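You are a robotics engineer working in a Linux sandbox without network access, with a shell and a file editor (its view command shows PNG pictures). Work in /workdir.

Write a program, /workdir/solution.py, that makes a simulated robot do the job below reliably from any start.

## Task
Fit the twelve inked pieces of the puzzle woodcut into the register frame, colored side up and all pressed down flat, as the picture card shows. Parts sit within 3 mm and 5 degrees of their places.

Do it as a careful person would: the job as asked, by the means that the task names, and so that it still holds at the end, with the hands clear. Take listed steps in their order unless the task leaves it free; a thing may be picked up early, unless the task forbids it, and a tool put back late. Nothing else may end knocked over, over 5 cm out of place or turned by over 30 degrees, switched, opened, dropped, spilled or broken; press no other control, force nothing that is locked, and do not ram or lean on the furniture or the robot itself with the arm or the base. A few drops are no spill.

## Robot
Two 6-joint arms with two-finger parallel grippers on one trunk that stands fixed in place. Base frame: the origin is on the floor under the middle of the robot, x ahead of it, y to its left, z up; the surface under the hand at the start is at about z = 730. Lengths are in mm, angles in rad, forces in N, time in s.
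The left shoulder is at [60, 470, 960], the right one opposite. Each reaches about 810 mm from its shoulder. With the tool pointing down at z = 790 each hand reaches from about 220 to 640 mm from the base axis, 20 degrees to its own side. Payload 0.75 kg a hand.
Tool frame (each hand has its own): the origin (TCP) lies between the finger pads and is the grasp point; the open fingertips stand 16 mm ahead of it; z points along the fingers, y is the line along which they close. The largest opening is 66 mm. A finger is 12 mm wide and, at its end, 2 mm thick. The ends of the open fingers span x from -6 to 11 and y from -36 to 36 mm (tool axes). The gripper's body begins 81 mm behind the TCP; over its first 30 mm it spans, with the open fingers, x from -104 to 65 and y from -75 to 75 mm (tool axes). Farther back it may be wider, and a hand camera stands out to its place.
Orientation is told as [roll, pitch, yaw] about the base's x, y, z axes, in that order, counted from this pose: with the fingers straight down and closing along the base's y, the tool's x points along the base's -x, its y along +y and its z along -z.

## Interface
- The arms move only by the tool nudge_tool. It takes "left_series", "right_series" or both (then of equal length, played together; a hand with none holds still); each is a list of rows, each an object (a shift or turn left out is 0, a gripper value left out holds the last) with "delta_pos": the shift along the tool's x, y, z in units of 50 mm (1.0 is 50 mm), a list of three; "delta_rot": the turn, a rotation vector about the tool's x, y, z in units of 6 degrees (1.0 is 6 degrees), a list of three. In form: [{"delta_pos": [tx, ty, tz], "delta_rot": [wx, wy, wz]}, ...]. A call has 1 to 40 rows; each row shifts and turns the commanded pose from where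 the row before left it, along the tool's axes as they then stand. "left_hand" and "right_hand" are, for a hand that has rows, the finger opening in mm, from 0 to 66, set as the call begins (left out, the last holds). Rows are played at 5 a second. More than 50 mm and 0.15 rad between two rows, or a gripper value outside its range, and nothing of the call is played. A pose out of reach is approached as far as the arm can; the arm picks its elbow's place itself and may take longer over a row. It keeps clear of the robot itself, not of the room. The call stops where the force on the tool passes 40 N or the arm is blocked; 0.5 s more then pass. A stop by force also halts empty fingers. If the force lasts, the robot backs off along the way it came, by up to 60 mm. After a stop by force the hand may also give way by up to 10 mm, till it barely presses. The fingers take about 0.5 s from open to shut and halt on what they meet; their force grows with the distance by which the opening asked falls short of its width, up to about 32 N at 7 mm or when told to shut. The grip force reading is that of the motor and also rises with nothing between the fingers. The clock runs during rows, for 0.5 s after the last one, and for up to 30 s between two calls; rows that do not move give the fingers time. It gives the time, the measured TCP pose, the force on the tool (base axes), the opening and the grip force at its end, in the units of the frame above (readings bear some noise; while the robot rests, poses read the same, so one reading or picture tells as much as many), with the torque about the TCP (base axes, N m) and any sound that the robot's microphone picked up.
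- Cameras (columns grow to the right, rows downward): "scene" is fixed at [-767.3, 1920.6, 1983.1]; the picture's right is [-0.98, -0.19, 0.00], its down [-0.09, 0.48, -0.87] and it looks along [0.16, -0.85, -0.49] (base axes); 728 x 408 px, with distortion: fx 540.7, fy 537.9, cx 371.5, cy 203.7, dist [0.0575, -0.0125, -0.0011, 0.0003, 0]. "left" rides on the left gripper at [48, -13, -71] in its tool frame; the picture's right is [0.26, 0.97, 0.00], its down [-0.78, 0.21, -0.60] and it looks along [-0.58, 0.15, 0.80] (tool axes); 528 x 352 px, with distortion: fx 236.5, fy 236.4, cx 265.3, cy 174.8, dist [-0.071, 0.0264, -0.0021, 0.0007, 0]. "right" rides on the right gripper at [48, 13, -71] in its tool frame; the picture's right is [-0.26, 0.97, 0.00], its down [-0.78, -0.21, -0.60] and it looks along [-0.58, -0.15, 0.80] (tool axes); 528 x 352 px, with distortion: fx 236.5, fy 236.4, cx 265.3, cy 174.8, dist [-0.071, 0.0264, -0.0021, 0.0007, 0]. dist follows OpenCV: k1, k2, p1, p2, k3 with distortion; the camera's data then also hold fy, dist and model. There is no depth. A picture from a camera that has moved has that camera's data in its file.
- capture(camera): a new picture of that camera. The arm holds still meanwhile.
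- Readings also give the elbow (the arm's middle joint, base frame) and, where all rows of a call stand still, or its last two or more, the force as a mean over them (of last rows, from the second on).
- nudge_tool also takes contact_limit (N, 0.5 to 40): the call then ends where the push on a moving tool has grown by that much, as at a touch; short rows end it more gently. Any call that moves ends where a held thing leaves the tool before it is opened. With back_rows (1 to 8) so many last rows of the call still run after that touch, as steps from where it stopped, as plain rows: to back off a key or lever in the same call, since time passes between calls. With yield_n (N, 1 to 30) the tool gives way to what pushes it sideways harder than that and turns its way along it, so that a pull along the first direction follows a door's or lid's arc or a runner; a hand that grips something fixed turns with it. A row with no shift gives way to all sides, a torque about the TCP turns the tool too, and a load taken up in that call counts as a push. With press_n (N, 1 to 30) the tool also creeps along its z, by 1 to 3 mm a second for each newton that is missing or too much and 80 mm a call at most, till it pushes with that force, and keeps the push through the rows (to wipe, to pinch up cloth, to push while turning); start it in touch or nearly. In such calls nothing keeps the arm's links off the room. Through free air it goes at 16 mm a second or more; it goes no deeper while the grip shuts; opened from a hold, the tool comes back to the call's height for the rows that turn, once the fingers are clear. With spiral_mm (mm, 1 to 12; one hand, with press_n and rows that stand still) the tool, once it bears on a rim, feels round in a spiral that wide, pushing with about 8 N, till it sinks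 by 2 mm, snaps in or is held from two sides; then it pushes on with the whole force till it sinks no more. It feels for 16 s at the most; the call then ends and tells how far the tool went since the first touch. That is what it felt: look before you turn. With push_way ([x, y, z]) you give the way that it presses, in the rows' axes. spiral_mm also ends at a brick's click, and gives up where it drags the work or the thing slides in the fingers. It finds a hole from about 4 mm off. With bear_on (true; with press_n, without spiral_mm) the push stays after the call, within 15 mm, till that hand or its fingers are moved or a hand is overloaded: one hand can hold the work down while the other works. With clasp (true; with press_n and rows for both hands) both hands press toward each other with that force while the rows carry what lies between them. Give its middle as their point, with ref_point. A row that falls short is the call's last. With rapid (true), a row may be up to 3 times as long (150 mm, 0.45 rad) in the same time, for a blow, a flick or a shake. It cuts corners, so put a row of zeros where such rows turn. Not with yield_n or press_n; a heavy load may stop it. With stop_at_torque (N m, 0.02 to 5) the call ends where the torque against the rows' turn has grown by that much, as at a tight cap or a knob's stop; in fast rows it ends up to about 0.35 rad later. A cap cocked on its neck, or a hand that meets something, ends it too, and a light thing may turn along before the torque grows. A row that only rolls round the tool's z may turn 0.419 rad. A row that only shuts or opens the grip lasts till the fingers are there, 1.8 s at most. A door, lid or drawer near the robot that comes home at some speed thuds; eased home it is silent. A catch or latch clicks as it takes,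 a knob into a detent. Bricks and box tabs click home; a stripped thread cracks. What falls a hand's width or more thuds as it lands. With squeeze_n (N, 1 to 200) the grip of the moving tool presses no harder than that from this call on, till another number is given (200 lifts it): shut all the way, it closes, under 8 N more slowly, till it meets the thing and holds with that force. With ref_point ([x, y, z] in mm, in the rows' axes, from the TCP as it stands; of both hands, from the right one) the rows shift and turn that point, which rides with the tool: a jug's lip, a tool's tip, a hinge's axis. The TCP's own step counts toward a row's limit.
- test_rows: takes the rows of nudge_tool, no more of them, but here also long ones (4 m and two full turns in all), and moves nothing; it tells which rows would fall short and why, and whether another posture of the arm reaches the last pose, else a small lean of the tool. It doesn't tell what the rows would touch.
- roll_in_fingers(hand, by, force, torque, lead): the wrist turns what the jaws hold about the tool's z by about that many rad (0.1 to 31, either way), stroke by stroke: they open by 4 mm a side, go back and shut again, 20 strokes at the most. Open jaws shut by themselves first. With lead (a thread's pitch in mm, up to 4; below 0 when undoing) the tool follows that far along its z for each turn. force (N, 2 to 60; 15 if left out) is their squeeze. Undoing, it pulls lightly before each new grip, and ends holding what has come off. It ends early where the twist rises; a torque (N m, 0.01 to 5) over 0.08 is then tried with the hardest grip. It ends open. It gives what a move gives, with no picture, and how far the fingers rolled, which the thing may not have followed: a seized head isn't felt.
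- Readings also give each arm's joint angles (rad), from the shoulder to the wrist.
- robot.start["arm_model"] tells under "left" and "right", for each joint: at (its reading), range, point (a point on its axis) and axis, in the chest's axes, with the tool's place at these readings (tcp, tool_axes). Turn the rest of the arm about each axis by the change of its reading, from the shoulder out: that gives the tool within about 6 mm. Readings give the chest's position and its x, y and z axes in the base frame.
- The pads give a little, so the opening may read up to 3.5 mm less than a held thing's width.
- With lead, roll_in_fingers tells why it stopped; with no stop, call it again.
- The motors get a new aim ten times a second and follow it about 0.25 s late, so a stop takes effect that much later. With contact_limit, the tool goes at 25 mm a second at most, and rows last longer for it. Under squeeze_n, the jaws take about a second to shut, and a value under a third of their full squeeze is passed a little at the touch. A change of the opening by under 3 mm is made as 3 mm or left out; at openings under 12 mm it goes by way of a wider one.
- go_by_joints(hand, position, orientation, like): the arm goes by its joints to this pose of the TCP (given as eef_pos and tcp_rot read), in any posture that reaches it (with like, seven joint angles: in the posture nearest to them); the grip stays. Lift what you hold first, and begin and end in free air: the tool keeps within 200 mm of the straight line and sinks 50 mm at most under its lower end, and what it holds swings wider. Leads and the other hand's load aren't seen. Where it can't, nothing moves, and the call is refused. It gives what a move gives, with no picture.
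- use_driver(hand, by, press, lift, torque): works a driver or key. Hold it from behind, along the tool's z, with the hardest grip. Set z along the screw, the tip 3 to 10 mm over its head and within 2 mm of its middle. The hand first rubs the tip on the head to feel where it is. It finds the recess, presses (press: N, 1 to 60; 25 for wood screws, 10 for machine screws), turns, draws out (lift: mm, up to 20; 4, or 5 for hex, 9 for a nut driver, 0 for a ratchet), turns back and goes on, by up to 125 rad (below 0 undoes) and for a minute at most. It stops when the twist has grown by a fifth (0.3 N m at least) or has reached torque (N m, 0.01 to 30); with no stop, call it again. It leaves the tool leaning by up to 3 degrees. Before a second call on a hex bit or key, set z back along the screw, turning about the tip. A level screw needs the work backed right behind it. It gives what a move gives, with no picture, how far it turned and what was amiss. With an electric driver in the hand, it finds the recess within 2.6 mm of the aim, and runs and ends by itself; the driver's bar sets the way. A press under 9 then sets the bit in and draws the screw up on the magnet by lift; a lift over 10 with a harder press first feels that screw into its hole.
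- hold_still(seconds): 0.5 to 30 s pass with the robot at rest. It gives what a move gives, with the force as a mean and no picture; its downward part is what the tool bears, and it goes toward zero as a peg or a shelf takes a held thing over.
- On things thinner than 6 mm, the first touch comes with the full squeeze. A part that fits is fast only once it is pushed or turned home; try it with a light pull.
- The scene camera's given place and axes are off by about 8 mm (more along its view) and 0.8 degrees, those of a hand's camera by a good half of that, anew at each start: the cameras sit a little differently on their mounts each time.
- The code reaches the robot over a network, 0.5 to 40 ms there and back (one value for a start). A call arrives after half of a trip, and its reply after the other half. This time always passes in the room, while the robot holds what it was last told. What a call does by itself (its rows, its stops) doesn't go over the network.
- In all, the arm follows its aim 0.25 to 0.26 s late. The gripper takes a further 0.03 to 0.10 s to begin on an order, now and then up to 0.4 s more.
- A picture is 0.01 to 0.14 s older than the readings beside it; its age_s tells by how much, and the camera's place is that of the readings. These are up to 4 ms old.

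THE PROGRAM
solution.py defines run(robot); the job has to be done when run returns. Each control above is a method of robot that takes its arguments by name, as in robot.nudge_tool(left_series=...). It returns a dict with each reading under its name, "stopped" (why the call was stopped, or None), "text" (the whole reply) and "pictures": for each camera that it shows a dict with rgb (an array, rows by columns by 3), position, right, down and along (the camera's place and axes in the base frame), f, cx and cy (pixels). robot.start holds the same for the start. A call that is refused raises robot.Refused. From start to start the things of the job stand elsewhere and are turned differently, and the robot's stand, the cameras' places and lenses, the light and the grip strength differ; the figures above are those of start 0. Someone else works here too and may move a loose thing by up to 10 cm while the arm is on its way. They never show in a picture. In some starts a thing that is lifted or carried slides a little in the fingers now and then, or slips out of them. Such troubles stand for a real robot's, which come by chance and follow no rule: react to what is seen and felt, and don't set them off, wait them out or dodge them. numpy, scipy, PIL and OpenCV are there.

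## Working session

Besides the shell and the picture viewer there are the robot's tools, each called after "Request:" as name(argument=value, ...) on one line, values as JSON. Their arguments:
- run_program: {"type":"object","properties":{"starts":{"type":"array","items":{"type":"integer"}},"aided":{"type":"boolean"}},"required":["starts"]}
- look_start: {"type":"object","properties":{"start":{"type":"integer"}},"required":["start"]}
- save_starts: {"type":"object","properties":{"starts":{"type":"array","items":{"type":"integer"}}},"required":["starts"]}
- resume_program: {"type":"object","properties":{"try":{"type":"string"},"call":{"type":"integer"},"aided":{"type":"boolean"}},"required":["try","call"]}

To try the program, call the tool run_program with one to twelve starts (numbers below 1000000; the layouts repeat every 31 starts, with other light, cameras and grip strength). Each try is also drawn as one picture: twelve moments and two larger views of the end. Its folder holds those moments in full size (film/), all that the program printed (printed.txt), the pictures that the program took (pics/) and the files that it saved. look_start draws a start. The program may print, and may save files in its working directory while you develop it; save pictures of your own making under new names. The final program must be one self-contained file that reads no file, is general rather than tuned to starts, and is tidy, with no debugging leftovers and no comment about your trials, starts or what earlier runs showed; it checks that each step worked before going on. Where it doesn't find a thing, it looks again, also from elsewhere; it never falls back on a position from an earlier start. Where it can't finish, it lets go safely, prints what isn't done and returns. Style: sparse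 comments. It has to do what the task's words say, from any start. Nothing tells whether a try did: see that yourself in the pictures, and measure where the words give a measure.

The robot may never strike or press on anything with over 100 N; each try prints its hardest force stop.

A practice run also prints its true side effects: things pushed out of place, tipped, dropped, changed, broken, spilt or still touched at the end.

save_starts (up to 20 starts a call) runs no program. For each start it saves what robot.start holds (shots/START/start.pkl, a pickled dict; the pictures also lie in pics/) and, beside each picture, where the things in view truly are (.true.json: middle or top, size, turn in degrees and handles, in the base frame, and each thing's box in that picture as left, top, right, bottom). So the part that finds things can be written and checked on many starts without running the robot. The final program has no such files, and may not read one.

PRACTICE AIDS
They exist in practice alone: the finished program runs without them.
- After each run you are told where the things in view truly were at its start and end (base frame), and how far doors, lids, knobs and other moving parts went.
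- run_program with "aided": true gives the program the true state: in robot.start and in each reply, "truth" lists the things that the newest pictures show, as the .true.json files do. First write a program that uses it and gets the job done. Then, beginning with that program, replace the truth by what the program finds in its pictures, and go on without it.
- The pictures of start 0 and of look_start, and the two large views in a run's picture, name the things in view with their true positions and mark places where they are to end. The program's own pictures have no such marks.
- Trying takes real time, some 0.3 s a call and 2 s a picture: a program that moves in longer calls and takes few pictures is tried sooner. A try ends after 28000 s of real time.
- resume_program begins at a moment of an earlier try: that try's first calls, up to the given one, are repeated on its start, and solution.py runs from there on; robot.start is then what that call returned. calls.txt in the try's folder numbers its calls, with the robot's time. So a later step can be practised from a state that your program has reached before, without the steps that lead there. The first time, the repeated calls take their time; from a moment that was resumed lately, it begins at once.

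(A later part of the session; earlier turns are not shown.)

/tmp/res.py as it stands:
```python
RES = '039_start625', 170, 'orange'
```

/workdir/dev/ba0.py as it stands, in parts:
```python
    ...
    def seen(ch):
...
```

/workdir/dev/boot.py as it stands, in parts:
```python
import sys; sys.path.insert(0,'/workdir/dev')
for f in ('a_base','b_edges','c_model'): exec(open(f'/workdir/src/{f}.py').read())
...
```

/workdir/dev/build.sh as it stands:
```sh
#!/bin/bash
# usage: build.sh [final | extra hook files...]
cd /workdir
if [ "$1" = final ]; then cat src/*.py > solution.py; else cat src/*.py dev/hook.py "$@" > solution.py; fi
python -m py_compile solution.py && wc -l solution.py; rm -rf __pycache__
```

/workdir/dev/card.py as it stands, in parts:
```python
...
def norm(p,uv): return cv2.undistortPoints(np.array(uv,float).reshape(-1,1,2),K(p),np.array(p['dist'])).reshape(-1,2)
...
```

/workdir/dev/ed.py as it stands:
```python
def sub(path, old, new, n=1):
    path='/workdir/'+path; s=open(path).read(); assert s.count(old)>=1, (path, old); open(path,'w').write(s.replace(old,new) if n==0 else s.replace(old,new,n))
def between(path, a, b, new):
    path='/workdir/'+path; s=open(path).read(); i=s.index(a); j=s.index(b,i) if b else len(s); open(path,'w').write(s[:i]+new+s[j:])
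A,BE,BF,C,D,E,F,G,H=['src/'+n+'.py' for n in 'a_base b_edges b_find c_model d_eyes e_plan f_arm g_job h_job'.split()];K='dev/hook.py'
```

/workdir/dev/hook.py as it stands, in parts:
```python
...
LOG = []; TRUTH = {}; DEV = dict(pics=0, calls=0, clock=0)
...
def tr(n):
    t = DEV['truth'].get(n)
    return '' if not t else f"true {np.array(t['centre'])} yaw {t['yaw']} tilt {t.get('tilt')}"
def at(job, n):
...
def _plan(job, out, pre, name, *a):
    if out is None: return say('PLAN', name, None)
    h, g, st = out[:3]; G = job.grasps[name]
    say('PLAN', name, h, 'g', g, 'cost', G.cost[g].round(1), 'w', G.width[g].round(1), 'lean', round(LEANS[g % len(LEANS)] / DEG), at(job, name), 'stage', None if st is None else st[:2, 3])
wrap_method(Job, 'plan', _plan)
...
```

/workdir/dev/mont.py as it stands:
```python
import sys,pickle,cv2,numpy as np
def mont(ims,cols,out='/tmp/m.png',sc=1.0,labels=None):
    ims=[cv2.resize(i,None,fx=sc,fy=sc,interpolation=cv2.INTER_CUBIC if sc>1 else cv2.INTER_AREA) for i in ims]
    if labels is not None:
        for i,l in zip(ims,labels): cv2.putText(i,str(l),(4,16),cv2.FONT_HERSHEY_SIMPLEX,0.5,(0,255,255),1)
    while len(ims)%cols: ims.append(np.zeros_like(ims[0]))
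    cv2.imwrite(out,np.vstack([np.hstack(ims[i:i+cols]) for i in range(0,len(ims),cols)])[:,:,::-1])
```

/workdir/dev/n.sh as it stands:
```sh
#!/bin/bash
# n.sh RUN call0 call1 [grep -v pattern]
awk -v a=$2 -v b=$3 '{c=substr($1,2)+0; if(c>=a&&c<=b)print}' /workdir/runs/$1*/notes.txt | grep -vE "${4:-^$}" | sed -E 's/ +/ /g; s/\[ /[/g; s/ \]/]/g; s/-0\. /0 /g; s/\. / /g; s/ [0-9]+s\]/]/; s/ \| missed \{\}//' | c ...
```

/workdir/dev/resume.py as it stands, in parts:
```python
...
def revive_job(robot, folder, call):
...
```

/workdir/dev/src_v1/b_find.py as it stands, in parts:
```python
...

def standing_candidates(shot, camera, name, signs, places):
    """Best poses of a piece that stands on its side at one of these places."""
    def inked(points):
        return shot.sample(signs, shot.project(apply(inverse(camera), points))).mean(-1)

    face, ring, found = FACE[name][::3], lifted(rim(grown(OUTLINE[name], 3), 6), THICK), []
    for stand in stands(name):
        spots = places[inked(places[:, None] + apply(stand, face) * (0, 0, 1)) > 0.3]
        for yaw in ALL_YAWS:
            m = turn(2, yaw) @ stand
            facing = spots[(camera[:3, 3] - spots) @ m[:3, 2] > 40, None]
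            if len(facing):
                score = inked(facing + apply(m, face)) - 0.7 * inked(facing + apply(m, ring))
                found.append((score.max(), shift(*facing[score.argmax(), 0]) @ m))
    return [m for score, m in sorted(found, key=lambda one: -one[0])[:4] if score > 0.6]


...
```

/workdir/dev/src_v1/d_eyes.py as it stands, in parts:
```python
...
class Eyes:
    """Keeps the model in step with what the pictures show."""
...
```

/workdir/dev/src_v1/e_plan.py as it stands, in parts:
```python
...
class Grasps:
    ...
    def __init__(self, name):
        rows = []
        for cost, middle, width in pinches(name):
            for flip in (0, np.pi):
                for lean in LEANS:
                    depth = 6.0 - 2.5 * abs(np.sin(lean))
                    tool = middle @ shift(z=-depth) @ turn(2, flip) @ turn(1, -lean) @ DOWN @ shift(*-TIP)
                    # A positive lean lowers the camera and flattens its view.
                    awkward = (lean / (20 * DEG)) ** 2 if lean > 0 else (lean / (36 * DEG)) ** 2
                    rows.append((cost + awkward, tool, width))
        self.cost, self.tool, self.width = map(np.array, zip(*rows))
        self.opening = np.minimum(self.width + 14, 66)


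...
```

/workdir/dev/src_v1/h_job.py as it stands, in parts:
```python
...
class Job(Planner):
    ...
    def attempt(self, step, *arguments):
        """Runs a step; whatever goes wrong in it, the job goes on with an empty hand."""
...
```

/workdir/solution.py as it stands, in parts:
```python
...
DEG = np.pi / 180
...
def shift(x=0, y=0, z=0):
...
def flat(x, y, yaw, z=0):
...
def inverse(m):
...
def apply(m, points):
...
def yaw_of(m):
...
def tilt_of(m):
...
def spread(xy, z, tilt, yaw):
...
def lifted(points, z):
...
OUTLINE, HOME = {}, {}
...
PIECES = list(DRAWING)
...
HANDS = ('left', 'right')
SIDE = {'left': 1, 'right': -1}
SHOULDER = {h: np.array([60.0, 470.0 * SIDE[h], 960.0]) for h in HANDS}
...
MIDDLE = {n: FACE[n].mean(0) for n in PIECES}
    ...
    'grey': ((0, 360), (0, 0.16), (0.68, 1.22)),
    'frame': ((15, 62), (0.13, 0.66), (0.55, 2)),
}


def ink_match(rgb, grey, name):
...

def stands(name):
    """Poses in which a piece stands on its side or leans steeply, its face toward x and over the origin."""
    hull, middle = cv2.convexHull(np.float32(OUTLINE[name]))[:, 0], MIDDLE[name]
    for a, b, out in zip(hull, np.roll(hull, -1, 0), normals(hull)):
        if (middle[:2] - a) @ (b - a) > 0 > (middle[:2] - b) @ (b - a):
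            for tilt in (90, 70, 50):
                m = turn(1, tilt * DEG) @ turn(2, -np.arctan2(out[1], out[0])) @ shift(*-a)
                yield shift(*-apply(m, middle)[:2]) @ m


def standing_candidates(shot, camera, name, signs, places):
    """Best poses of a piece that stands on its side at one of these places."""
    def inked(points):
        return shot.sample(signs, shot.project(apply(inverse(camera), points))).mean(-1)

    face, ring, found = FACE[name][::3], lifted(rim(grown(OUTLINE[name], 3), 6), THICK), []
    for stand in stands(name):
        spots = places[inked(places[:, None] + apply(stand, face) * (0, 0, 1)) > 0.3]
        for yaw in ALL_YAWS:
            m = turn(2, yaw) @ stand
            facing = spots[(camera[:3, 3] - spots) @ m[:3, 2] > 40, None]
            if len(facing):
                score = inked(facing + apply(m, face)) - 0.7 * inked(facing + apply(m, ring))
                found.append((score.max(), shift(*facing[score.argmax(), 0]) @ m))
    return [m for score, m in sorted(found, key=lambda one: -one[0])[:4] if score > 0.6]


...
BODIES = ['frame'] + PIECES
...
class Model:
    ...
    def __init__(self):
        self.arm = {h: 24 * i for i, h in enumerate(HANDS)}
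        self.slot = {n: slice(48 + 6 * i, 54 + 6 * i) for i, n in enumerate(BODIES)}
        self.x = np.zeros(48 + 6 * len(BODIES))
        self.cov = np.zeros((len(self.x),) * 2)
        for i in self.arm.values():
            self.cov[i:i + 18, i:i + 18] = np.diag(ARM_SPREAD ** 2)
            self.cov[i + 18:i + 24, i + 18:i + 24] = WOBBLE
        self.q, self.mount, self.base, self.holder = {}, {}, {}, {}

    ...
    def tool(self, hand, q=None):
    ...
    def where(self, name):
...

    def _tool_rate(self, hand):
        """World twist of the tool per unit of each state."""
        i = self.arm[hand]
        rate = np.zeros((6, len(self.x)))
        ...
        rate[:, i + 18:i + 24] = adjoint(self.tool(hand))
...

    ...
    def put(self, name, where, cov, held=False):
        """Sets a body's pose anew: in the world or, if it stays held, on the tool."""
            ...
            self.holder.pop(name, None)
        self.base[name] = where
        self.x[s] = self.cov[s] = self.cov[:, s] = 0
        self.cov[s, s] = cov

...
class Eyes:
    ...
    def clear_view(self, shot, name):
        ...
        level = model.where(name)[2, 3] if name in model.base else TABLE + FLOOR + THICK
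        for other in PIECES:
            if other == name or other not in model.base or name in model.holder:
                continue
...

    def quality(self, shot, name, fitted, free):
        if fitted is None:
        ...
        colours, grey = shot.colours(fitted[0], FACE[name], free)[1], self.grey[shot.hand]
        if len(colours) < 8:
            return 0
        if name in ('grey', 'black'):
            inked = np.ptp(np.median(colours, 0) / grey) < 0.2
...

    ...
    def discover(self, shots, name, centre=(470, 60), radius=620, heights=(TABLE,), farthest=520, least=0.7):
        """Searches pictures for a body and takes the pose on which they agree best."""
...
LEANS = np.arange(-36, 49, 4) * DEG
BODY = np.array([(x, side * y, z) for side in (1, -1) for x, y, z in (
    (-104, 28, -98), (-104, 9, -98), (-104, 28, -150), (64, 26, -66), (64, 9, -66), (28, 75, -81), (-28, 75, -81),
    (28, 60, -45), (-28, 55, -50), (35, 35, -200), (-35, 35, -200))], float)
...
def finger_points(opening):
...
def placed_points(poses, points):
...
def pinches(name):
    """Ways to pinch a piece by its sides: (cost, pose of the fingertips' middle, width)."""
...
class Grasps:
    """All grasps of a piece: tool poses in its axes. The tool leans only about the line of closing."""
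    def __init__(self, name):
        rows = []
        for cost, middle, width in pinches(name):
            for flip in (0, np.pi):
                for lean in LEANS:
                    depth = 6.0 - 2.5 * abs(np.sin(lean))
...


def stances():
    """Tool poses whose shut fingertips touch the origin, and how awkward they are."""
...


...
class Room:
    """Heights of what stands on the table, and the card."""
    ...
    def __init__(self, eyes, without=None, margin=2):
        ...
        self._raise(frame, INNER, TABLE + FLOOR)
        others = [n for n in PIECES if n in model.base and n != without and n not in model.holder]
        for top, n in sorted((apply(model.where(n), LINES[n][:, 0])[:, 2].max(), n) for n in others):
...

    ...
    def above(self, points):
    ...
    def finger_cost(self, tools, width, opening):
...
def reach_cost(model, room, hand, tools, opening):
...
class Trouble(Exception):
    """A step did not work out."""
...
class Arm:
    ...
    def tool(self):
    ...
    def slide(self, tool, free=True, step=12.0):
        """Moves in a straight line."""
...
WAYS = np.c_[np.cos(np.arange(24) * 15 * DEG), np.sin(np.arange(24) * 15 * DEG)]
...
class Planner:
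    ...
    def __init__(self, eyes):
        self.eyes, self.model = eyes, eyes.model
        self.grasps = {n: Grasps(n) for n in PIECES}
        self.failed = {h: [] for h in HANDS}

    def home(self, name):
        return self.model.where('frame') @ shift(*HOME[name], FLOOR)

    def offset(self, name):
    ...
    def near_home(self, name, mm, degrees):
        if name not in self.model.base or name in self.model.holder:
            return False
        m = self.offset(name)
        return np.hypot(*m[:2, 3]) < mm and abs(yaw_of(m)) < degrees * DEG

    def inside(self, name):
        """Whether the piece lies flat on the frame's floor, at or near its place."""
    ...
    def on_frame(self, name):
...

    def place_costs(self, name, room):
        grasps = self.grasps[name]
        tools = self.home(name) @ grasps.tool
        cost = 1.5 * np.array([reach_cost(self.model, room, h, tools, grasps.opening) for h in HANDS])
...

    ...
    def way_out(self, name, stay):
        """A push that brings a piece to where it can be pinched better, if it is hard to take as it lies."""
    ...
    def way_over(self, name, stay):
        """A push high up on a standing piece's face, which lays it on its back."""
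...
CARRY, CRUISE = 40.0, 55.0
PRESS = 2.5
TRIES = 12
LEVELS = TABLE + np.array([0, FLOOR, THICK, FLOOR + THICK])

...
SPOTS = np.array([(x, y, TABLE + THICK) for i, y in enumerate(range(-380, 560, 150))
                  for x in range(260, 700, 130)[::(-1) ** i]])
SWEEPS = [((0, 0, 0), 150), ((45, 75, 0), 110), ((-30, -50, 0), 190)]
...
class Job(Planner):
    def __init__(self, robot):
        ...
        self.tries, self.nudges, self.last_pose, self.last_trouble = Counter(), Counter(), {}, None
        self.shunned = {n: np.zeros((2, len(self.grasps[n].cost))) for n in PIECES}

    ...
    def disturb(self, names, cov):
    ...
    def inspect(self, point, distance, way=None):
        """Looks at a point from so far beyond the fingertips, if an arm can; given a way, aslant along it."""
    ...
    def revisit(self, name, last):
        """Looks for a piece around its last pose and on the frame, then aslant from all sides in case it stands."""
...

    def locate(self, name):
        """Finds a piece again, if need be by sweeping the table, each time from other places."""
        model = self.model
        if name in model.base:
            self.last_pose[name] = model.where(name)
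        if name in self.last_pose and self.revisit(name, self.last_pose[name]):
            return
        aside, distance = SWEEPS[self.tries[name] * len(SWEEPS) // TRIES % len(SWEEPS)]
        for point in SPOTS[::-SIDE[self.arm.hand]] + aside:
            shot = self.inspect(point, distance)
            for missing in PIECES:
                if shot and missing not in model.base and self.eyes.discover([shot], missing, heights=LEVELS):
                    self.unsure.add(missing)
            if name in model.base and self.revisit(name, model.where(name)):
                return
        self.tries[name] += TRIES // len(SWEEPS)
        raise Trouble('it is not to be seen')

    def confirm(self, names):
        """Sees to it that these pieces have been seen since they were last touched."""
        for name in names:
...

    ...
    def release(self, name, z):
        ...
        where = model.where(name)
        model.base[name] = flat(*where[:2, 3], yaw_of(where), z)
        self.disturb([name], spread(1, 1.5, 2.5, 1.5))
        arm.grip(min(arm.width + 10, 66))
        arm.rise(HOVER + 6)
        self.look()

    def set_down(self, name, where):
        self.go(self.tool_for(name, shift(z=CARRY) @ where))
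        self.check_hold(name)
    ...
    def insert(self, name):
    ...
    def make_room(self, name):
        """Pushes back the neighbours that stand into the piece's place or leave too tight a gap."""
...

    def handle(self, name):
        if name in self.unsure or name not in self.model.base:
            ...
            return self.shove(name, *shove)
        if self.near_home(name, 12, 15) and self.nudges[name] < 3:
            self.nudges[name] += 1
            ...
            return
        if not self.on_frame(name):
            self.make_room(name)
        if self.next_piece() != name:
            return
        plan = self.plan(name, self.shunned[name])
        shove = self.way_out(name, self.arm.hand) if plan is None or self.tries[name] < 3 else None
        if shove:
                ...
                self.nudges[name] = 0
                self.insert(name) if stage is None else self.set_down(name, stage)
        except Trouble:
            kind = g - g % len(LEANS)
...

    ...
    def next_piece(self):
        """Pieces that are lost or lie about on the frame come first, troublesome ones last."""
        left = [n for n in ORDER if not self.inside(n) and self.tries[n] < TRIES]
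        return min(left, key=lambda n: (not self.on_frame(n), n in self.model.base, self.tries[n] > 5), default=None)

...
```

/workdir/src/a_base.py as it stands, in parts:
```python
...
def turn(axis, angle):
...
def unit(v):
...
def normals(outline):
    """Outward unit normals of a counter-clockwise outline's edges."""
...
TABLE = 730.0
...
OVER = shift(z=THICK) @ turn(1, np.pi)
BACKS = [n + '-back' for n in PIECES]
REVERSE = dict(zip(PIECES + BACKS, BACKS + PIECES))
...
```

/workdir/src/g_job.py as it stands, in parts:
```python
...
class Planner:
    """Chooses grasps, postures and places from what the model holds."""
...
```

```bash
cd /workdir && cat > /tmp/e2.py <<'E'
import sys; sys.path.insert(0,'/workdir/dev')
from ed import *
sub(BF,"""    'frame': ((15, 62), (0.13, 0.66), (0.55, 2)),
}
""","""    'frame': ((15, 62), (0.13, 0.66), (0.55, 2)),
    **dict.fromkeys(BACKS, ((34, 85), (0.07, 0.27), (0.85, 2))),
}
""")
sub(BF,'''def stands(name):
    """Poses in which a piece stands on its side or leans steeply, its face toward x and over the origin."""''',
'''def stands(name, tilts):
    """Poses in which a piece stands on its side or leans steeply, its face toward x and over the origin."""''')
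sub(BF,"for tilt in (90, 70, 50):","for tilt in tilts:")
sub(BF,"for stand in stands(name):","for stand in stands(name, (90, 70, 50)):")

sub(C,"""        self.x = np.zeros(48 + 6 * len(BODIES))
""","""        self.slot.update({n: self.slot[REVERSE[n]] for n in BACKS})
        self.x = np.zeros(48 + 6 * len(BODIES))
""")
sub(C,"""        self.base[name] = where
        self.x[s] = self.cov[s]""","""        self.base.pop(REVERSE.get(name), None)
        self.base[name] = where
        self.x[s] = self.cov[s]""")
sub(C,"""    def _tool_rate(self, hand):""","""    def pieces(self):
        return [n for n in self.base if n != 'frame']

    def _tool_rate(self, hand):""")

sub(D,"""        for other in PIECES:
            if other == name or other not in model.base or name in model.holder:""","""        for other in model.pieces():
            if other == name or name in model.holder:""")
sub(D,"""        if len(colours) < 8:
            return 0
        if name in ('grey', 'black'):""","""        if len(colours) < 8 or (name in BACKS and self.is_gap(shot, name, fitted[1])):
            return 0
        if name in ('grey', 'black'):""")
sub(D,"""    def quality(self, shot, name, fitted, free):""","""    def is_gap(self, shot, name, edges):
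        \"\"\"Whether these edges mostly belong to other bodies: the frame's floor between them looks like a back.\"\"\"
        theirs = np.concatenate([np.zeros((1, 2))] + [e.pixels for n, (_, e) in shot.seen.items() if n != name])
        return np.mean(np.linalg.norm(edges.pixels[:, None] - theirs, axis=2).min(1) < 5) > 0.5

    def quality(self, shot, name, fitted, free):""")

sub(E,"""        rows = []
        for cost, middle, width in pinches(name):
            for flip in (0, np.pi):
                for lean in LEANS:""","""        rows, leans = [], LEANS - 8 * DEG if name in BACKS else LEANS
        for cost, middle, width in pinches(name):
            for flip in (0, np.pi):
                for lean in leans:""")
sub(E,"others = [n for n in PIECES if n in model.base and n != without and n not in model.holder]","others = [n for n in model.pieces() if n != without and n not in model.holder]")
sub(E,"""def stances():""","""def uprights(name):
    \"\"\"Poses in which a piece stands on its side, ready to tip onto the origin, and how shaky they are.\"\"\"
    for m in stands(name, [90]):
        corners = apply(m, lifted(OUTLINE[name], 0))
        footing = np.abs(corners[corners[:, 2] < 0.1, 1]).min()
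        yield 8 / (1 + (footing / 3) ** 2), shift(-apply(m, MIDDLE[name])[2] / 2) @ m


def stances():""")

sub(G,"self.grasps = {n: Grasps(n) for n in PIECES}","self.grasps = {n: Grasps(n) for n in OUTLINE}")
sub(G,"""        if name not in self.model.base or name in self.model.holder:
            return False
        m = self.offset(name)""","""        if name not in self.model.base or name in self.model.holder or name in BACKS:
            return False
        m = self.offset(name)""")
sub(G,"""    def home(self, name):""","""    def upper(self, name):
        \"\"\"A piece, or its back if that is known to lie up.\"\"\"
        return REVERSE[name] if REVERSE[name] in self.model.base else name

    def home(self, name):""")
sub(G,"""    def place_costs(self, name, room):
        grasps = self.grasps[name]
""","""    def stand_costs(self, name):
        \"\"\"How well each grasp lets the hand stand the piece on its side.\"\"\"
        grasps, costs = self.grasps[name], []
        for shaky, stand in uprights(name):
            body, fingers = (placed_points(stand @ grasps.tool, points)[..., 2].min(-1)
                             for points in (BODY, finger_points(grasps.opening)))
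            costs.append(np.where((body > 25) & (fingers > 4), shaky + (np.maximum(0, 45 - body) / 10) ** 2, np.inf))
        return np.tile(np.min(costs, 0), (len(HANDS), 1))

    def best_stand(self, name, hand):
        \"\"\"Where to stand the held piece: with free table around it, and near enough to be reached from behind.\"\"\"
        model, room, options = self.model, Room(self.eyes), []
        stages, grip = self.stages(name, room), inverse(model.where(name)) @ model.tool(hand)
        crowded = (room.above(placed_points(stages, lifted(70 * WAYS, 1))) < 0).mean(1)
        far = np.maximum(0, np.linalg.norm((stages[:, :3, 3] - SHOULDER[hand])[:, :2], axis=1) - 470)
        cost = 12 * crowded + far / 25 + np.linalg.norm(stages[:, :3, 3] - model.where(name)[:3, 3], axis=1) / 300
        for shaky, stand in uprights(name):
            tools = stages @ stand @ grip
            total = cost + shaky + reach_cost(model, room, hand, tools, 66.0) + room.finger_cost(tools, 66.0, 66.0)
            options += [(c, stage @ stand) for c, stage in zip(total, stages) if np.isfinite(c)]
        if not options:
            raise Trouble('there is no room to turn it over')
        return min(options, key=lambda option: option[0])[1]

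    def place_costs(self, name, room):
        if name in BACKS:
            return self.stand_costs(name)
        grasps = self.grasps[name]
""")

sub(H,"self.shunned = {n: np.zeros((2, len(self.grasps[n].cost))) for n in PIECES}","self.shunned = {n: np.zeros((2, len(grasps.cost))) for n, grasps in self.grasps.items()}")
between(H,"    def locate(self, name):","    def confirm(",'''    def locate(self, name):
        """Finds a piece again, either side up, if need be by sweeping the table, each time from other places."""
        model, upper = self.model, self.upper(name)
        if upper in model.base:
            self.last_pose[name] = model.where(upper)
        if name in self.last_pose and any(self.revisit(n, self.last_pose[name]) for n in (upper, REVERSE[upper])):
            return
        aside, distance = SWEEPS[self.tries[name] * len(SWEEPS) // TRIES % len(SWEEPS)]
        for point in SPOTS[::-SIDE[self.arm.hand]] + aside:
            shot = self.inspect(point, distance)
            for lost in PIECES + [REVERSE[name]]:
                if shot and self.upper(lost) not in model.base and self.eyes.discover([shot], lost, heights=LEVELS):
                    self.unsure.add(lost)
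            upper = self.upper(name)
            if upper in model.base and self.revisit(upper, model.where(upper)):
                return
        self.tries[name] += TRIES // len(SWEEPS)
        raise Trouble('it is not to be seen')

''')
sub(H,"""        model.base[name] = flat(*where[:2, 3], yaw_of(where), z)
        self.disturb([name], spread(1, 1.5, 2.5, 1.5))
        arm.grip(min(arm.width + 10, 66))
""","""        self.disturb([name], spread(1, 1.5, 2.5, 1.5))
        if tilt_of(where) < UPRIGHT:
            model.base[name] = flat(*where[:2, 3], yaw_of(where), z)
        arm.grip(min(arm.width + 10, 66))
        if tilt_of(where) > UPRIGHT:
            arm.slide(shift(*14 * where[:3, 2]) @ shift(z=2) @ arm.tool())
""")
sub(H,"PRESS = 2.5\n","PRESS = 2.5\nSTEEP, UPRIGHT = 42 * DEG, 75 * DEG\n")
between(H,"    def handle(self, name):","        if self.near_home(name, 12, 15)",'''    def handle(self, piece):
        """Takes a piece one step on its way."""
        model = self.model
        if self.upper(piece) in self.unsure or self.upper(piece) not in model.base:
            self.locate(piece)
        if REVERSE[piece] in model.base and tilt_of(model.where(REVERSE[piece])) > UPRIGHT:
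            model.put(piece, model.where(REVERSE[piece]) @ OVER, spread(1, 1, 1, 1))
        name = self.upper(piece)
        if self.inside(name):
            return
        if tilt_of(model.where(name)) > STEEP and (shove := self.way_over(name, self.arm.hand)):
            return self.shove(name, *shove)
''')
sub(H,"""        if not self.on_frame(name):
            self.make_room(name)
        if self.next_piece() != name:
            return
        plan = self.plan(name, self.shunned[name])
        shove = self.way_out(name, self.arm.hand) if plan is None or self.tries[name] < 3 else None""","""        if not self.on_frame(name) and name == piece:
            self.make_room(name)
        if self.next_piece() != piece:
            return
        plan = self.plan(name, self.shunned[name])
        shove = self.way_out(name, self.arm.hand) if plan is None or self.tries[piece] < 3 else None""")
sub(H,"""                self.insert(name) if stage is None else self.set_down(name, stage)
""","""                if stage is not None:
                    self.set_down(name, stage)
                elif name in BACKS:
                    self.set_down(name, self.best_stand(name, hand))
                else:
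                    self.insert(name)
""")
sub(H,"""        return min(left, key=lambda n: (not self.on_frame(n), n in self.model.base, self.tries[n] > 5), default=None)""",
"""        return min(left, default=None,
                   key=lambda n: (not self.on_frame(self.upper(n)), n in self.model.base, self.tries[n] > 5))""")
sub(K,"t = DEV['truth'].get(n)\n","t = DEV['truth'].get(n.split('-')[0])\n")
E
python /tmp/e2.py && dev/build.sh && awk 'length>120' solution.py | head -3 | cut -c1-100; cat runs/044_start23/calls.txt | sed -n 405,413p; ls runs/04[23]*/log.pkl
```

```text
2337 solution.py
                if out['stopped'] or 'reach' in out['text']: say('!!', out['stopped'], [l for l in o
    LOG.append(dict(kind='pic', n=DEV['pics'], call=DEV['calls'], h=arm.hand, pic=p, q=arm.q, width=
                    model=dict(x=m.x.copy(), cov=m.cov.astype(np.float32), q=dict(m.q), base=dict(m.
405 618.1 s nudge_tool
406 619.7 s nudge_tool
407 621.0 s nudge_tool
408 622.9 s nudge_tool
409 622.9 s capture
410 625.7 s nudge_tool
411 626.5 s nudge_tool
412 627.3 s go_by_joints
413 629.0 s nudge_toolls: cannot access 'runs/04[23]*/log.pkl': No such file or directory
```

```bash
cd /workdir && ls -la runs/*/log.pkl 2>/dev/null | tail -8; ls runs/043_start660; df -h /workdir | tail -1
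```

```text
-rw-r--r-- 1 agent agent  3000125 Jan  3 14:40 runs/032_start508/log.pkl
-rw-r--r-- 1 agent agent 17760084 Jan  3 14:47 runs/033_start508/log.pkl
-rw-r--r-- 1 agent agent  9109420 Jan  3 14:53 runs/035_start508/log.pkl
-rw-r--r-- 1 agent agent  5211516 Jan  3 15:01 runs/036_start411/log.pkl
-rw-r--r-- 1 agent agent  6478414 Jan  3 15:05 runs/037_start411/log.pkl
-rw-r--r-- 1 agent agent 11226660 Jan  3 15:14 runs/038_start411/log.pkl
-rw-r--r-- 1 agent agent  5243057 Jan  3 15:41 runs/040_start411/log.pkl
-rw-r--r-- 1 agent agent  4388560 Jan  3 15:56 runs/041_start625/log.pkl
calls.txt
film.png
notes.txt
printed.txt
solution.py
/dev/vda        252G  2.4G   79G   3% /
```

Request:
run_program(starts=[23], aided=true)

```text
start 23: the program ran to its end; ended at 1061 s after 656 calls; force stops 0; side effects: none; picture: runs/045_start23/film.png
truly, at the start (base frame, mm): grey woodcut piece middle [370.0, 459.0, 739.0], turned -151.0 degrees; blue woodcut piece middle [440.0, 372.0, 739.0], turned 87.0 degrees; teal woodcut piece middle [356.0, -92.0, 739.0], turned 178.0 degrees; green woodcut piece middle [551.0, -124.0, 739.0], turned -83.0 degrees; brown woodcut piece middle [339.0, -246.0, 739.0], turned -144.0 degrees; yellow woodcut piece middle [344.0, 302.0, 739.0], turned -136.0 degrees; white woodcut piece middle [271.0, -107.0, 739.0], turned -118.0 degrees; pink woodcut piece middle [556.0, -263.0, 739.0], turned 14.0 degrees; red woodcut piece middle [541.0, 396.0, 739.0], turned -6.0 degrees; black woodcut piece middle [588.0, -24.0, 739.0], turned 21.0 degrees; purple woodcut piece middle [519.0, 508.0, 739.0], turned 109.0 degrees; orange woodcut piece middle [566.0, 197.0, 739.0], turned 154.0 degrees
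truly, at the end (base frame, mm): grey woodcut piece middle [381.0, 153.0, 748.0], turned -90.0 degrees; blue woodcut piece middle [374.0, 89.0, 748.0], turned -90.0 degrees; teal woodcut piece middle [387.0, 29.0, 748.0], turned -90.0 degrees; green woodcut piece middle [407.0, 141.0, 748.0], turned -90.0 degrees; brown woodcut piece middle [395.0, 77.0, 748.0], turned -90.0 degrees; yellow woodcut piece middle [437.0, 26.0, 748.0], turned -90.0 degrees; white woodcut piece middle [443.0, 75.0, 748.0], turned -90.0 degrees; pink woodcut piece middle [420.0, -69.0, 739.0], turned -180.0 degrees; red woodcut piece middle [455.0, 147.0, 748.0], turned -88.0 degrees; black woodcut piece middle [463.0, 164.0, 748.0], turned -90.0 degrees; purple woodcut piece middle [475.0, 110.0, 748.0], turned -90.0 degrees; orange woodcut piece middle [471.0, 38.0, 748.0], turned -90.0 degrees; scrap tray middle [350.0, 610.0, 745.0], turned -90.0 degrees; knurled end nut middle [550.0, 710.0, 738.0], turned -90.0 degrees; roller handle middle [560.0, 790.0, 752.0], turned -90.0 degrees
Not in place: pink. Last trouble: the grip is wrong
{'SURVEY:': 1, 'PLAN': 26, 'IN': 11, 'RELEASED': 18, 'TROUBLE': 8, 'SPOT': 21, 'SHOVE': 6, 'PRESS': 11} inside 11
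clock 1061.0 calls 656 pics 193 cpu 56
```

```bash
cd /workdir && grep -n "TROUBLE" runs/045_start23/notes.txt | cut -c1-160; dev/n.sh 045_start23 405 560 "slide|travel" | cut -c1-210 | head -130
```

```text
95:[110 p44 156s] TROUBLE stopped in row 7 (right hand): the held thing left the tool; the commanded pose is now the measured one
542:[439 p139 666s] TROUBLE stopped in row 10 (left hand): the held thing left the tool; the commanded pose is now the measured one
623:[478 p153 752s] TROUBLE the grip is wrong
656:[501 p159 796s] TROUBLE the grip is wrong
669:[509 p161 816s] TROUBLE the grip is wrong
683:[518 p163 832s] TROUBLE the grip is wrong
700:[527 p165 856s] TROUBLE the grip is wrong
740:[553 p172 910s] TROUBLE the grip is wrong
[408 p132] look left seen black purple green frame grey red orange white
[408 p132] shoved red by [-0.2 0.7 0.] off [-0.9 -1.4 0.1 0 0 2.3] 
[410 p133] look left seen yellow black brown green frame grey blue red orange white teal
[410 p133] located brown off [0.2 -1.4 0.1 0 0.1 0.1] true [395 77 748.] yaw -90.0 tilt 0
[410 p133] PLAN pink right g 9 cost 0.4 w 38.9 lean 0 at [552.4 -261.5 730 0 0 13.7] stage [335.5 -68.9]
[413 p134] look right seen pink
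[413 p134] place pink at [552.9 -261.5 730 0 0 13.8] true [556 -263 739.] yaw 14.0 tilt 0
[416 p134] grip 0 -> 37.4 33.0
[418 p135] look right seen pink
[418 p135] hold pink change [1.4 -0.1 -0.2 -0.1 -0.3 -0.2] at [554.7 -261.2 769.9 0 -0.6 13.6] true [558 -263 779.] yaw 14.0 tilt 1
[421 p136] look right seen pink teal
[421 p136] hold pink change [0 0.4 -0.3 0.4 0.2 0.1] at [335.7 -67.9 770.6 0.1 -0.5 -179.7] true [340 -69 779.] yaw -180.0 tilt 0
[423 p136] letting pink at [335.5 -69.2 729.9 0.1 -0.1 -180.]
[425 p136] grip 47.4 -> 47.5 0.1
[427 p137] look right seen pink
[427 p137] RELEASED pink at [335.6 -69 730 0 0 -179.8] true [340 -70 739.] yaw 180.0 tilt 0
[427 p137] PLAN pink left g 28 cost 0.5 w 38.9 lean -12 at [335.6 -69 730 0 0 -179.8] stage None
[431 p138] look left seen pink teal
[431 p138] place pink at [335.5 -69.1 730 0 0 180.] true [340 -70 739.] yaw 180.0 tilt 0
[436 p138] grip 0 -> 37.4 32.8
[438 p139] look left seen pink teal
[438 p139] hold pink change [-0.2 -0.2 -0.1 0.1 0 0.5] at [335.9 -69.3 771.3 0 -0.6 -179.6] true [340 -70 780.] yaw -180.0 tilt 0
[439 p139] !! stopped in row 10 (left hand): the held thing left the tool; the commanded pose is now the measured one []
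[439 p139] TROUBLE stopped in row 10 (left hand): the held thing left the tool; the commanded pose is now the measured one
[443 p140] look left seen yellow brown green frame grey blue red white teal | missed {'pink': 0.47}
[443 p140] refit pink False
[443 p140] find_tipped pink False
[443 p140] SPOT pink False unknown true [381 -93 739.] yaw 100.0 tilt 180
[445 p141] look left seen yellow black purple brown green frame grey blue red orange white teal
[445 p141] refit pink False
[445 p141] find_tipped pink False
[445 p141] SPOT pink False unknown true [381 -93 739.] yaw 100.0 tilt 180
[447 p142] look left seen yellow brown green frame grey blue red orange white teal
[447 p142] refit pink False
[447 p142] find_tipped pink False
[447 p142] SPOT pink False unknown true [381 -93 739.] yaw 100.0 tilt 180
[449 p143] look left seen yellow purple brown green frame grey blue orange white teal
[449 p143] refit pink False
[449 p143] find_tipped pink False
[449 p143] SPOT pink False unknown true [381 -93 739.] yaw 100.0 tilt 180
[451 p144] look left seen yellow black purple brown green frame grey blue red orange white teal
[451 p144] refit pink False
[451 p144] find_tipped pink False
[451 p144] SPOT pink False unknown true [381 -93 739.] yaw 100.0 tilt 180
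[453 p145] look left seen yellow black purple brown green frame grey blue red orange white teal
[453 p145] refit pink False
[453 p145] find_tipped pink False
[453 p145] SPOT pink False unknown true [381 -93 739.] yaw 100.0 tilt 180
[459 p146] look right seen yellow brown green frame grey blue red white teal
[459 p146] find_standing pink False
[459 p146] refit pink False
[459 p146] find_tipped pink False
[459 p146] SPOT pink False unknown true [381 -93 739.] yaw 100.0 tilt 180
[461 p147] look right seen yellow frame orange teal
[461 p147] find_standing pink False
[461 p147] refit pink False
[461 p147] find_tipped pink False
[461 p147] SPOT pink False unknown true [381 -93 739.] yaw 100.0 tilt 180
[463 p148] look right seen yellow black purple brown frame red orange white teal
[463 p148] find_standing pink False
[463 p148] refit pink False
[463 p148] find_tipped pink False
[463 p148] SPOT pink False unknown true [381 -93 739.] yaw 100.0 tilt 180
[466 p149] look left seen yellow brown frame blue orange teal
[466 p149] find_standing pink False
[466 p149] refit pink False
[466 p149] find_tipped pink False
[466 p149] SPOT pink False unknown true [381 -93 739.] yaw 100.0 tilt 180
[468 p150] look left seen yellow brown frame orange white teal
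[468 p150] find_standing pink False
[468 p150] refit pink False
[468 p150] find_tipped pink False
[468 p150] SPOT pink False unknown true [381 -93 739.] yaw 100.0 tilt 180
[470 p151] look left seen yellow black purple brown green frame blue red orange white teal
[470 p151] find_standing pink False
[470 p151] refit pink False
[470 p151] find_tipped pink False
[470 p151] SPOT pink False unknown true [381 -93 739.] yaw 100.0 tilt 180
[472 p152] look left seen yellow black purple brown green frame grey blue red white teal | missed {'orange': 0.3}
[472 p152] SPOT pink-back True at [376 -93.4 730 0 0 -80.1] true [381 -93 739.] yaw 100.0 tilt 180
[472 p152] located pink unknown true [381 -93 739.] yaw 100.0 tilt 180
[472 p152] PLAN pink-back right g 396 cost 6.0 w 54.6 lean -36 at [376 -93.4 730 0 0 -80.1] stage None
[475 p153] look right seen frame pink-back
[475 p153] place pink-back at [375.8 -93.2 730 0 0 -80.] true [381 -93 739.] yaw 100.0 tilt 180
[478 p153] grip 0 -> 0.0 25.5
[478 p153] TROUBLE the grip is wrong
[481 p154] look right seen yellow brown white teal | missed {'pink-back': 0.86}
[481 p154] SPOT pink-back True at [373.3 -55.3 730 0 0 -142.2] 
[481 p154] located pink unknown 
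[481 p154] PLAN pink-back right g 11 cost 0.4 w 38.9 lean 8 at [373.3 -55.3 730 0 0 -142.2] stage [375.2 -70.2]
[483 p155] look right seen pink-back
[483 p155] place pink-back at [373.3 -55.2 730 0 0 -142.2] 
[486 p155] grip 0 -> 37.8 33.1
[488 p156] look right seen pink-back
[488 p156] hold pink-back change [-0.5 0.3 0 0.5 -0.5 -0.6] at [373.9 -54.6 770.6 -0.5 -0.6 -142.8] true [379 -55 779.] yaw 37.0 tilt 179
[490 p157] look right seen yellow purple frame orange pink-back
[490 p157] hold pink-back change [0.6 1 0.1 -0.3 0.4 -1.1] at [376.8 -69.6 771.3 -0.2 0.4 -1.2] true [382 -69 780.] yaw 179.0 tilt 179
[492 p157] letting pink-back at [373.7 -72.7 730.3 -0.6 0.4 0.1]
[494 p157] grip 47.4 -> 47.5 0.1
[496 p158] look right seen yellow purple frame orange white pink-back
[496 p158] RELEASED pink-back at [374.1 -72.4 730 0 0 -0.1] true [379 -72 739.] yaw 180.0 tilt 180 TIPPED pink 180
[496 p158] PLAN pink-back right g 418 cost 6.0 w 54.6 lean -36 at [374.1 -72.4 730 0 0 -0.1] stage None
[498 p159] look right seen yellow purple brown frame blue orange white teal pink-back
[498 p159] place pink-back at [374.1 -72.5 730 0 0 -0.1] true [379 -72 739.] yaw 180.0 tilt 180
[501 p159] grip 0 -> 0.0 24.0
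[501 p159] TROUBLE the grip is wrong
[504 p160] look right seen frame | missed {'pink-back': 0.98}
[504 p160] SPOT pink-back True at [411.5 -65.3 730 0 0 -46.6] true [416 -65 739.] yaw 133.0 tilt 180
[504 p160] located pink unknown true [416 -65 739.] yaw 133.0 tilt 180
[504 p160] PLAN pink-back right g 396 cost 6.0 w 54.6 lean -36 at [411.5 -65.3 730 0 0 -46.6] stage None
[506 p161] look right seen yellow orange teal pink-back
[506 p161] place pink-back at [411.4 -65.3 730 0 0 -46.7] true [416 -65 739.] yaw 133.0 tilt 180
[509 p161] grip 0 -> 37.4 32.7
[509 p161] TROUBLE the grip is wrong
[510 p161] grip 49.4 -> 49.7 0.1
[513 p162] look right seen yellow frame orange white | missed {'pink-back': 1.0}
[513 p162] SPOT pink-back True at [407.4 -61.4 730 0 0 -92.3] 
[513 p162] located pink unknown 
[513 p162] PLAN pink-back right g 836 cost 9.2 w 45.3 lean -36 at [407.4 -61.4 730 0 0 -92.3] stage None
[515 p163] look right seen yellow frame teal pink-back
[515 p163] place pink-back at [407.5 -61.4 730 0 0 -92.4] 
[518 p163] grip 0 -> 0.0 26.2
[518 p163] TROUBLE the grip is wrong
[521 p164] look right seen yellow purple frame orange white | missed {'pink-back': 0.88}
[521 p164] refit pink-back False
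[521 p164] refit pink-back True
[521 p164] find_tipped pink-back True
[521 p164] SPOT pink-back True at [371.3 -39.9 729.4 -6.6 5.8 -90.] 
[521 p164] located pink unknown 
[521 p164] PLAN pink-back left g 425 cost 4.7 w 54.6 lean -8 at [371.3 -39.9 729.4 -6.6 5.8 -90.] stage [355.3 -70.2]
```

```bash
cd /workdir && cat > /tmp/e3.py <<'E'
import sys; sys.path.insert(0,'/workdir/dev')
from ed import *
between(BF,"def stands(name, tilts):","def standing_candidates",'''def stands(name, tilts):
    """Poses in which a piece stands on its side or leans steeply, its face toward x and over the origin.

    Each comes with its footing: how far the side reaches past the piece's middle.
    """
    hull, middle = cv2.convexHull(np.float32(OUTLINE[name]))[:, 0], MIDDLE[name]
    for (a, b, out), tilt in product(zip(hull, np.roll(hull, -1, 0), normals(hull)), tilts):
        m = turn(1, tilt * DEG) @ turn(2, -np.arctan2(out[1], out[0])) @ shift(*-a)
        yield min(np.array([middle[:2] - a, b - middle[:2]]) @ unit(b - a)), shift(*-apply(m, middle)[:2]) @ m


''')
sub(BF,"    for stand in stands(name, (90, 70, 50)):\n","    for stand in (m for footing, m in stands(name, (90, 70, 50)) if footing > 0):\n")
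between(E,"def uprights(name):","def stances():",'''def uprights(name):
    """Poses in which to stand a piece on its side, ready to tip onto the origin, and how shaky they are."""
    for footing, m in stands(name, [90]):
        yield np.clip(3 - footing / 3, 0, 5), shift(-apply(m, MIDDLE[name])[2] / 2) @ m


''')
sub(E,"""        rows, leans = [], LEANS - 8 * DEG if name in BACKS else LEANS
""","""        # Turning a piece over takes a firm pinch and a hand that leans far back.
        rows, (care, leans) = [], (4, LEANS - 8 * DEG) if name in BACKS else (1, LEANS)
""")
sub(E,"rows.append((cost + awkward, tool, width))","rows.append((care * cost + awkward, tool, width))")
sub(K,"round(LEANS[g % len(LEANS)] / DEG)","round(LEANS[g % len(LEANS)] / DEG) - 8 * (name in BACKS)")
E
python /tmp/e3.py; cat > dev/t_flip.py <<'E'
from env import *
P=Planner(Eyes())
for n in BACKS:
    G=P.grasps[n];c=P.stand_costs(n)[0];pick=placed_points(G.tool,BODY)[...,2].min(-1)-10
    t=c+G.cost+np.where(pick>10,(np.maximum(0,25-pick)/12)**2,np.inf)
    t=t.reshape(-1,len(LEANS));o=np.argsort(t.min(1))[:5]
    print(n,*['[k%d t%.1f p%.1f w%.0f l%d s%.1f]'%(k,t[k].min(),G.cost[k*22+11]/4,G.width[k*22],round(LEANS[t[k].argmin()]/DEG)-8,c[k*22+t[k].argmin()]) for k in o])
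E
export OMP_NUM_THREADS=1 OPENBLAS_NUM_THREADS=1; python dev/t_flip.py; echo "RES = '045_start23', 470, 'pink'" > /tmp/res.py; cat > dev/x_back.py <<'E'
def run(robot):
    folder, call, name = RES
    job = revive_job(robot, folder, call)
    job.last_pose[name] = flat(350, -60, 0, TABLE)
    job.revisit(REVERSE[name], job.last_pose[name])
    for _ in range(10):
        job.attempt(job.handle, name); job.tries[name] += 1
        if job.inside(name) and name not in job.unsure: break
    print(name, at(job, name), job.tries[name])
    pickle.dump(LOG, open('log.pkl', 'wb'))
E
dev/build.sh dev/resume.py /tmp/res.py dev/x_back.py
```

```text
grey-back [k5 t6.3 p1.1 w34 l-40 s0.6] [k1 t6.6 p0.6 w35 l-44 s1.1] [k3 t9.9 p0.9 w36 l-44 s3.2] [k2 t10.2 p0.9 w36 l-40 s5.2] [k0 t10.8 p0.6 w35 l-44 s5.3]
blue-back [k0 t8.0 p1.3 w23 l-40 s1.3] [k3 t9.5 p1.8 w24 l-36 s1.3] [k1 t11.4 p1.3 w23 l-44 s3.2] [k4 t11.7 p2.3 w23 l-36 s1.3] [k2 t13.2 p1.8 w24 l-44 s3.1]
teal-back [k4 t2.9 p0.3 w49 l-40 s0.4] [k0 t3.2 p0.0 w49 l-40 s1.9] [k3 t3.9 p0.3 w49 l-40 s1.4] [k1 t4.5 p0.0 w49 l-44 s1.5] [k2 t6.1 p0.3 w49 l-44 s2.0]
green-back [k1 t8.6 p1.0 w35 l-40 s3.2] [k3 t8.6 p1.2 w31 l-40 s2.5] [k4 t9.2 p1.9 w46 l-36 s0.5] [k7 t10.9 p2.0 w34 l-40 s1.6] [k5 t12.8 p1.9 w46 l40 s1.0]
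brown-back [k10 t16.2 p2.9 w30 l-40 s3.4] [k2 t16.2 p2.5 w32 l-44 s3.4] [k12 t17.6 p3.0 w30 l-40 s4.3] [k4 t17.6 p2.6 w32 l-44 s4.3] [k9 t19.3 p2.8 w30 l-44 s5.2]
yellow-back [k0 t5.5 p0.3 w53 l-44 s1.2] [k3 t6.1 p0.6 w53 l-40 s2.3] [k1 t6.9 p0.3 w53 l-44 s2.7] [k5 t7.1 p1.0 w48 l-40 s1.6] [k4 t7.1 p1.0 w48 l-40 s1.6]
white-back [k0 t2.5 p0.0 w41 l-40 s1.2] [k4 t2.6 p0.3 w41 l-40 s0.1] [k3 t3.9 p0.3 w41 l-40 s1.4] [k1 t4.8 p0.0 w41 l-40 s3.4] [k2 t5.4 p0.3 w41 l-44 s1.3]
pink-back [k2 t8.5 p0.6 w35 l-40 s4.9] [k6 t8.9 p0.9 w35 l-40 s3.8] [k5 t11.3 p0.9 w34 l-40 s6.6] [k4 t11.4 p0.9 w34 l-44 s5.0] [k3 t11.9 p0.6 w35 l-44 s6.7]
red-back [k6 t9.1 p1.6 w27 l-40 s1.2] [k8 t9.2 p1.7 w27 l-40 s1.2] [k0 t9.8 p1.4 w28 l-44 s1.3] [k2 t9.8 p1.4 w28 l-44 s1.4] [k14 t11.5 p2.5 w25 l-40 s0.1]
black-back [k1 t4.9 p0.6 w21 l-40 s1.1] [k3 t5.9 p1.1 w20 l-40 s0.1] [k0 t7.8 p0.6 w21 l-40 s4.0] [k4 t9.4 p1.4 w33 l-36 s2.6] [k7 t9.9 p2.2 w20 l-36 s0.1]
purple-back [k2 t14.8 p2.9 w31 l-40 s2.0] [k1 t16.5 p2.8 w46 l-36 s4.4] [k8 t16.8 p3.7 w29 l-40 s0.5] [k4 t18.3 p3.0 w30 l-40 s4.9] [k5 t19.1 p3.0 w30 l-40 s5.6]
orange-back [k1 t10.4 p2.3 w53 l-40 s0.0] [k0 t14.7 p2.3 w53 l-44 s2.7] [k3 t15.6 p3.4 w41 l-40 s0.5] [k5 t15.6 p3.6 w42 l-24 s0.7] [k6 t16.5 p3.7 w39 l-40 s0.3]
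2367 solution.py
```

Request:
resume_program(try="045_start23", call=470, aided=true)

```text
start 23: the program ran to its end; ended at 1998 s after 542 calls; force stops 0; side effects: none; picture: runs/046_start23/film.png
truly, at the start (base frame, mm): grey woodcut piece middle [370.0, 459.0, 739.0], turned -151.0 degrees; blue woodcut piece middle [440.0, 372.0, 739.0], turned 87.0 degrees; teal woodcut piece middle [356.0, -92.0, 739.0], turned 178.0 degrees; green woodcut piece middle [551.0, -124.0, 739.0], turned -83.0 degrees; brown woodcut piece middle [339.0, -246.0, 739.0], turned -144.0 degrees; yellow woodcut piece middle [344.0, 302.0, 739.0], turned -136.0 degrees; white woodcut piece middle [271.0, -107.0, 739.0], turned -118.0 degrees; pink woodcut piece middle [556.0, -263.0, 739.0], turned 14.0 degrees; red woodcut piece middle [541.0, 396.0, 739.0], turned -6.0 degrees; black woodcut piece middle [588.0, -24.0, 739.0], turned 21.0 degrees; purple woodcut piece middle [519.0, 508.0, 739.0], turned 109.0 degrees; orange woodcut piece middle [566.0, 197.0, 739.0], turned 154.0 degrees
truly, at the end (base frame, mm): grey woodcut piece middle [381.0, 153.0, 748.0], turned -90.0 degrees; blue woodcut piece middle [374.0, 89.0, 748.0], turned -90.0 degrees; green woodcut piece middle [407.0, 141.0, 748.0], turned -90.0 degrees; white woodcut piece middle [443.0, 75.0, 748.0], turned -90.0 degrees; pink woodcut piece middle [337.0, -138.0, 749.0], turned -152.0 degrees; red woodcut piece middle [455.0, 147.0, 748.0], turned -88.0 degrees; black woodcut piece middle [463.0, 164.0, 748.0], turned -90.0 degrees; purple woodcut piece middle [475.0, 110.0, 748.0], turned -90.0 degrees
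pink at [ 253.   119.7  747.9 -125.6   -5.7  126.1] 22
```

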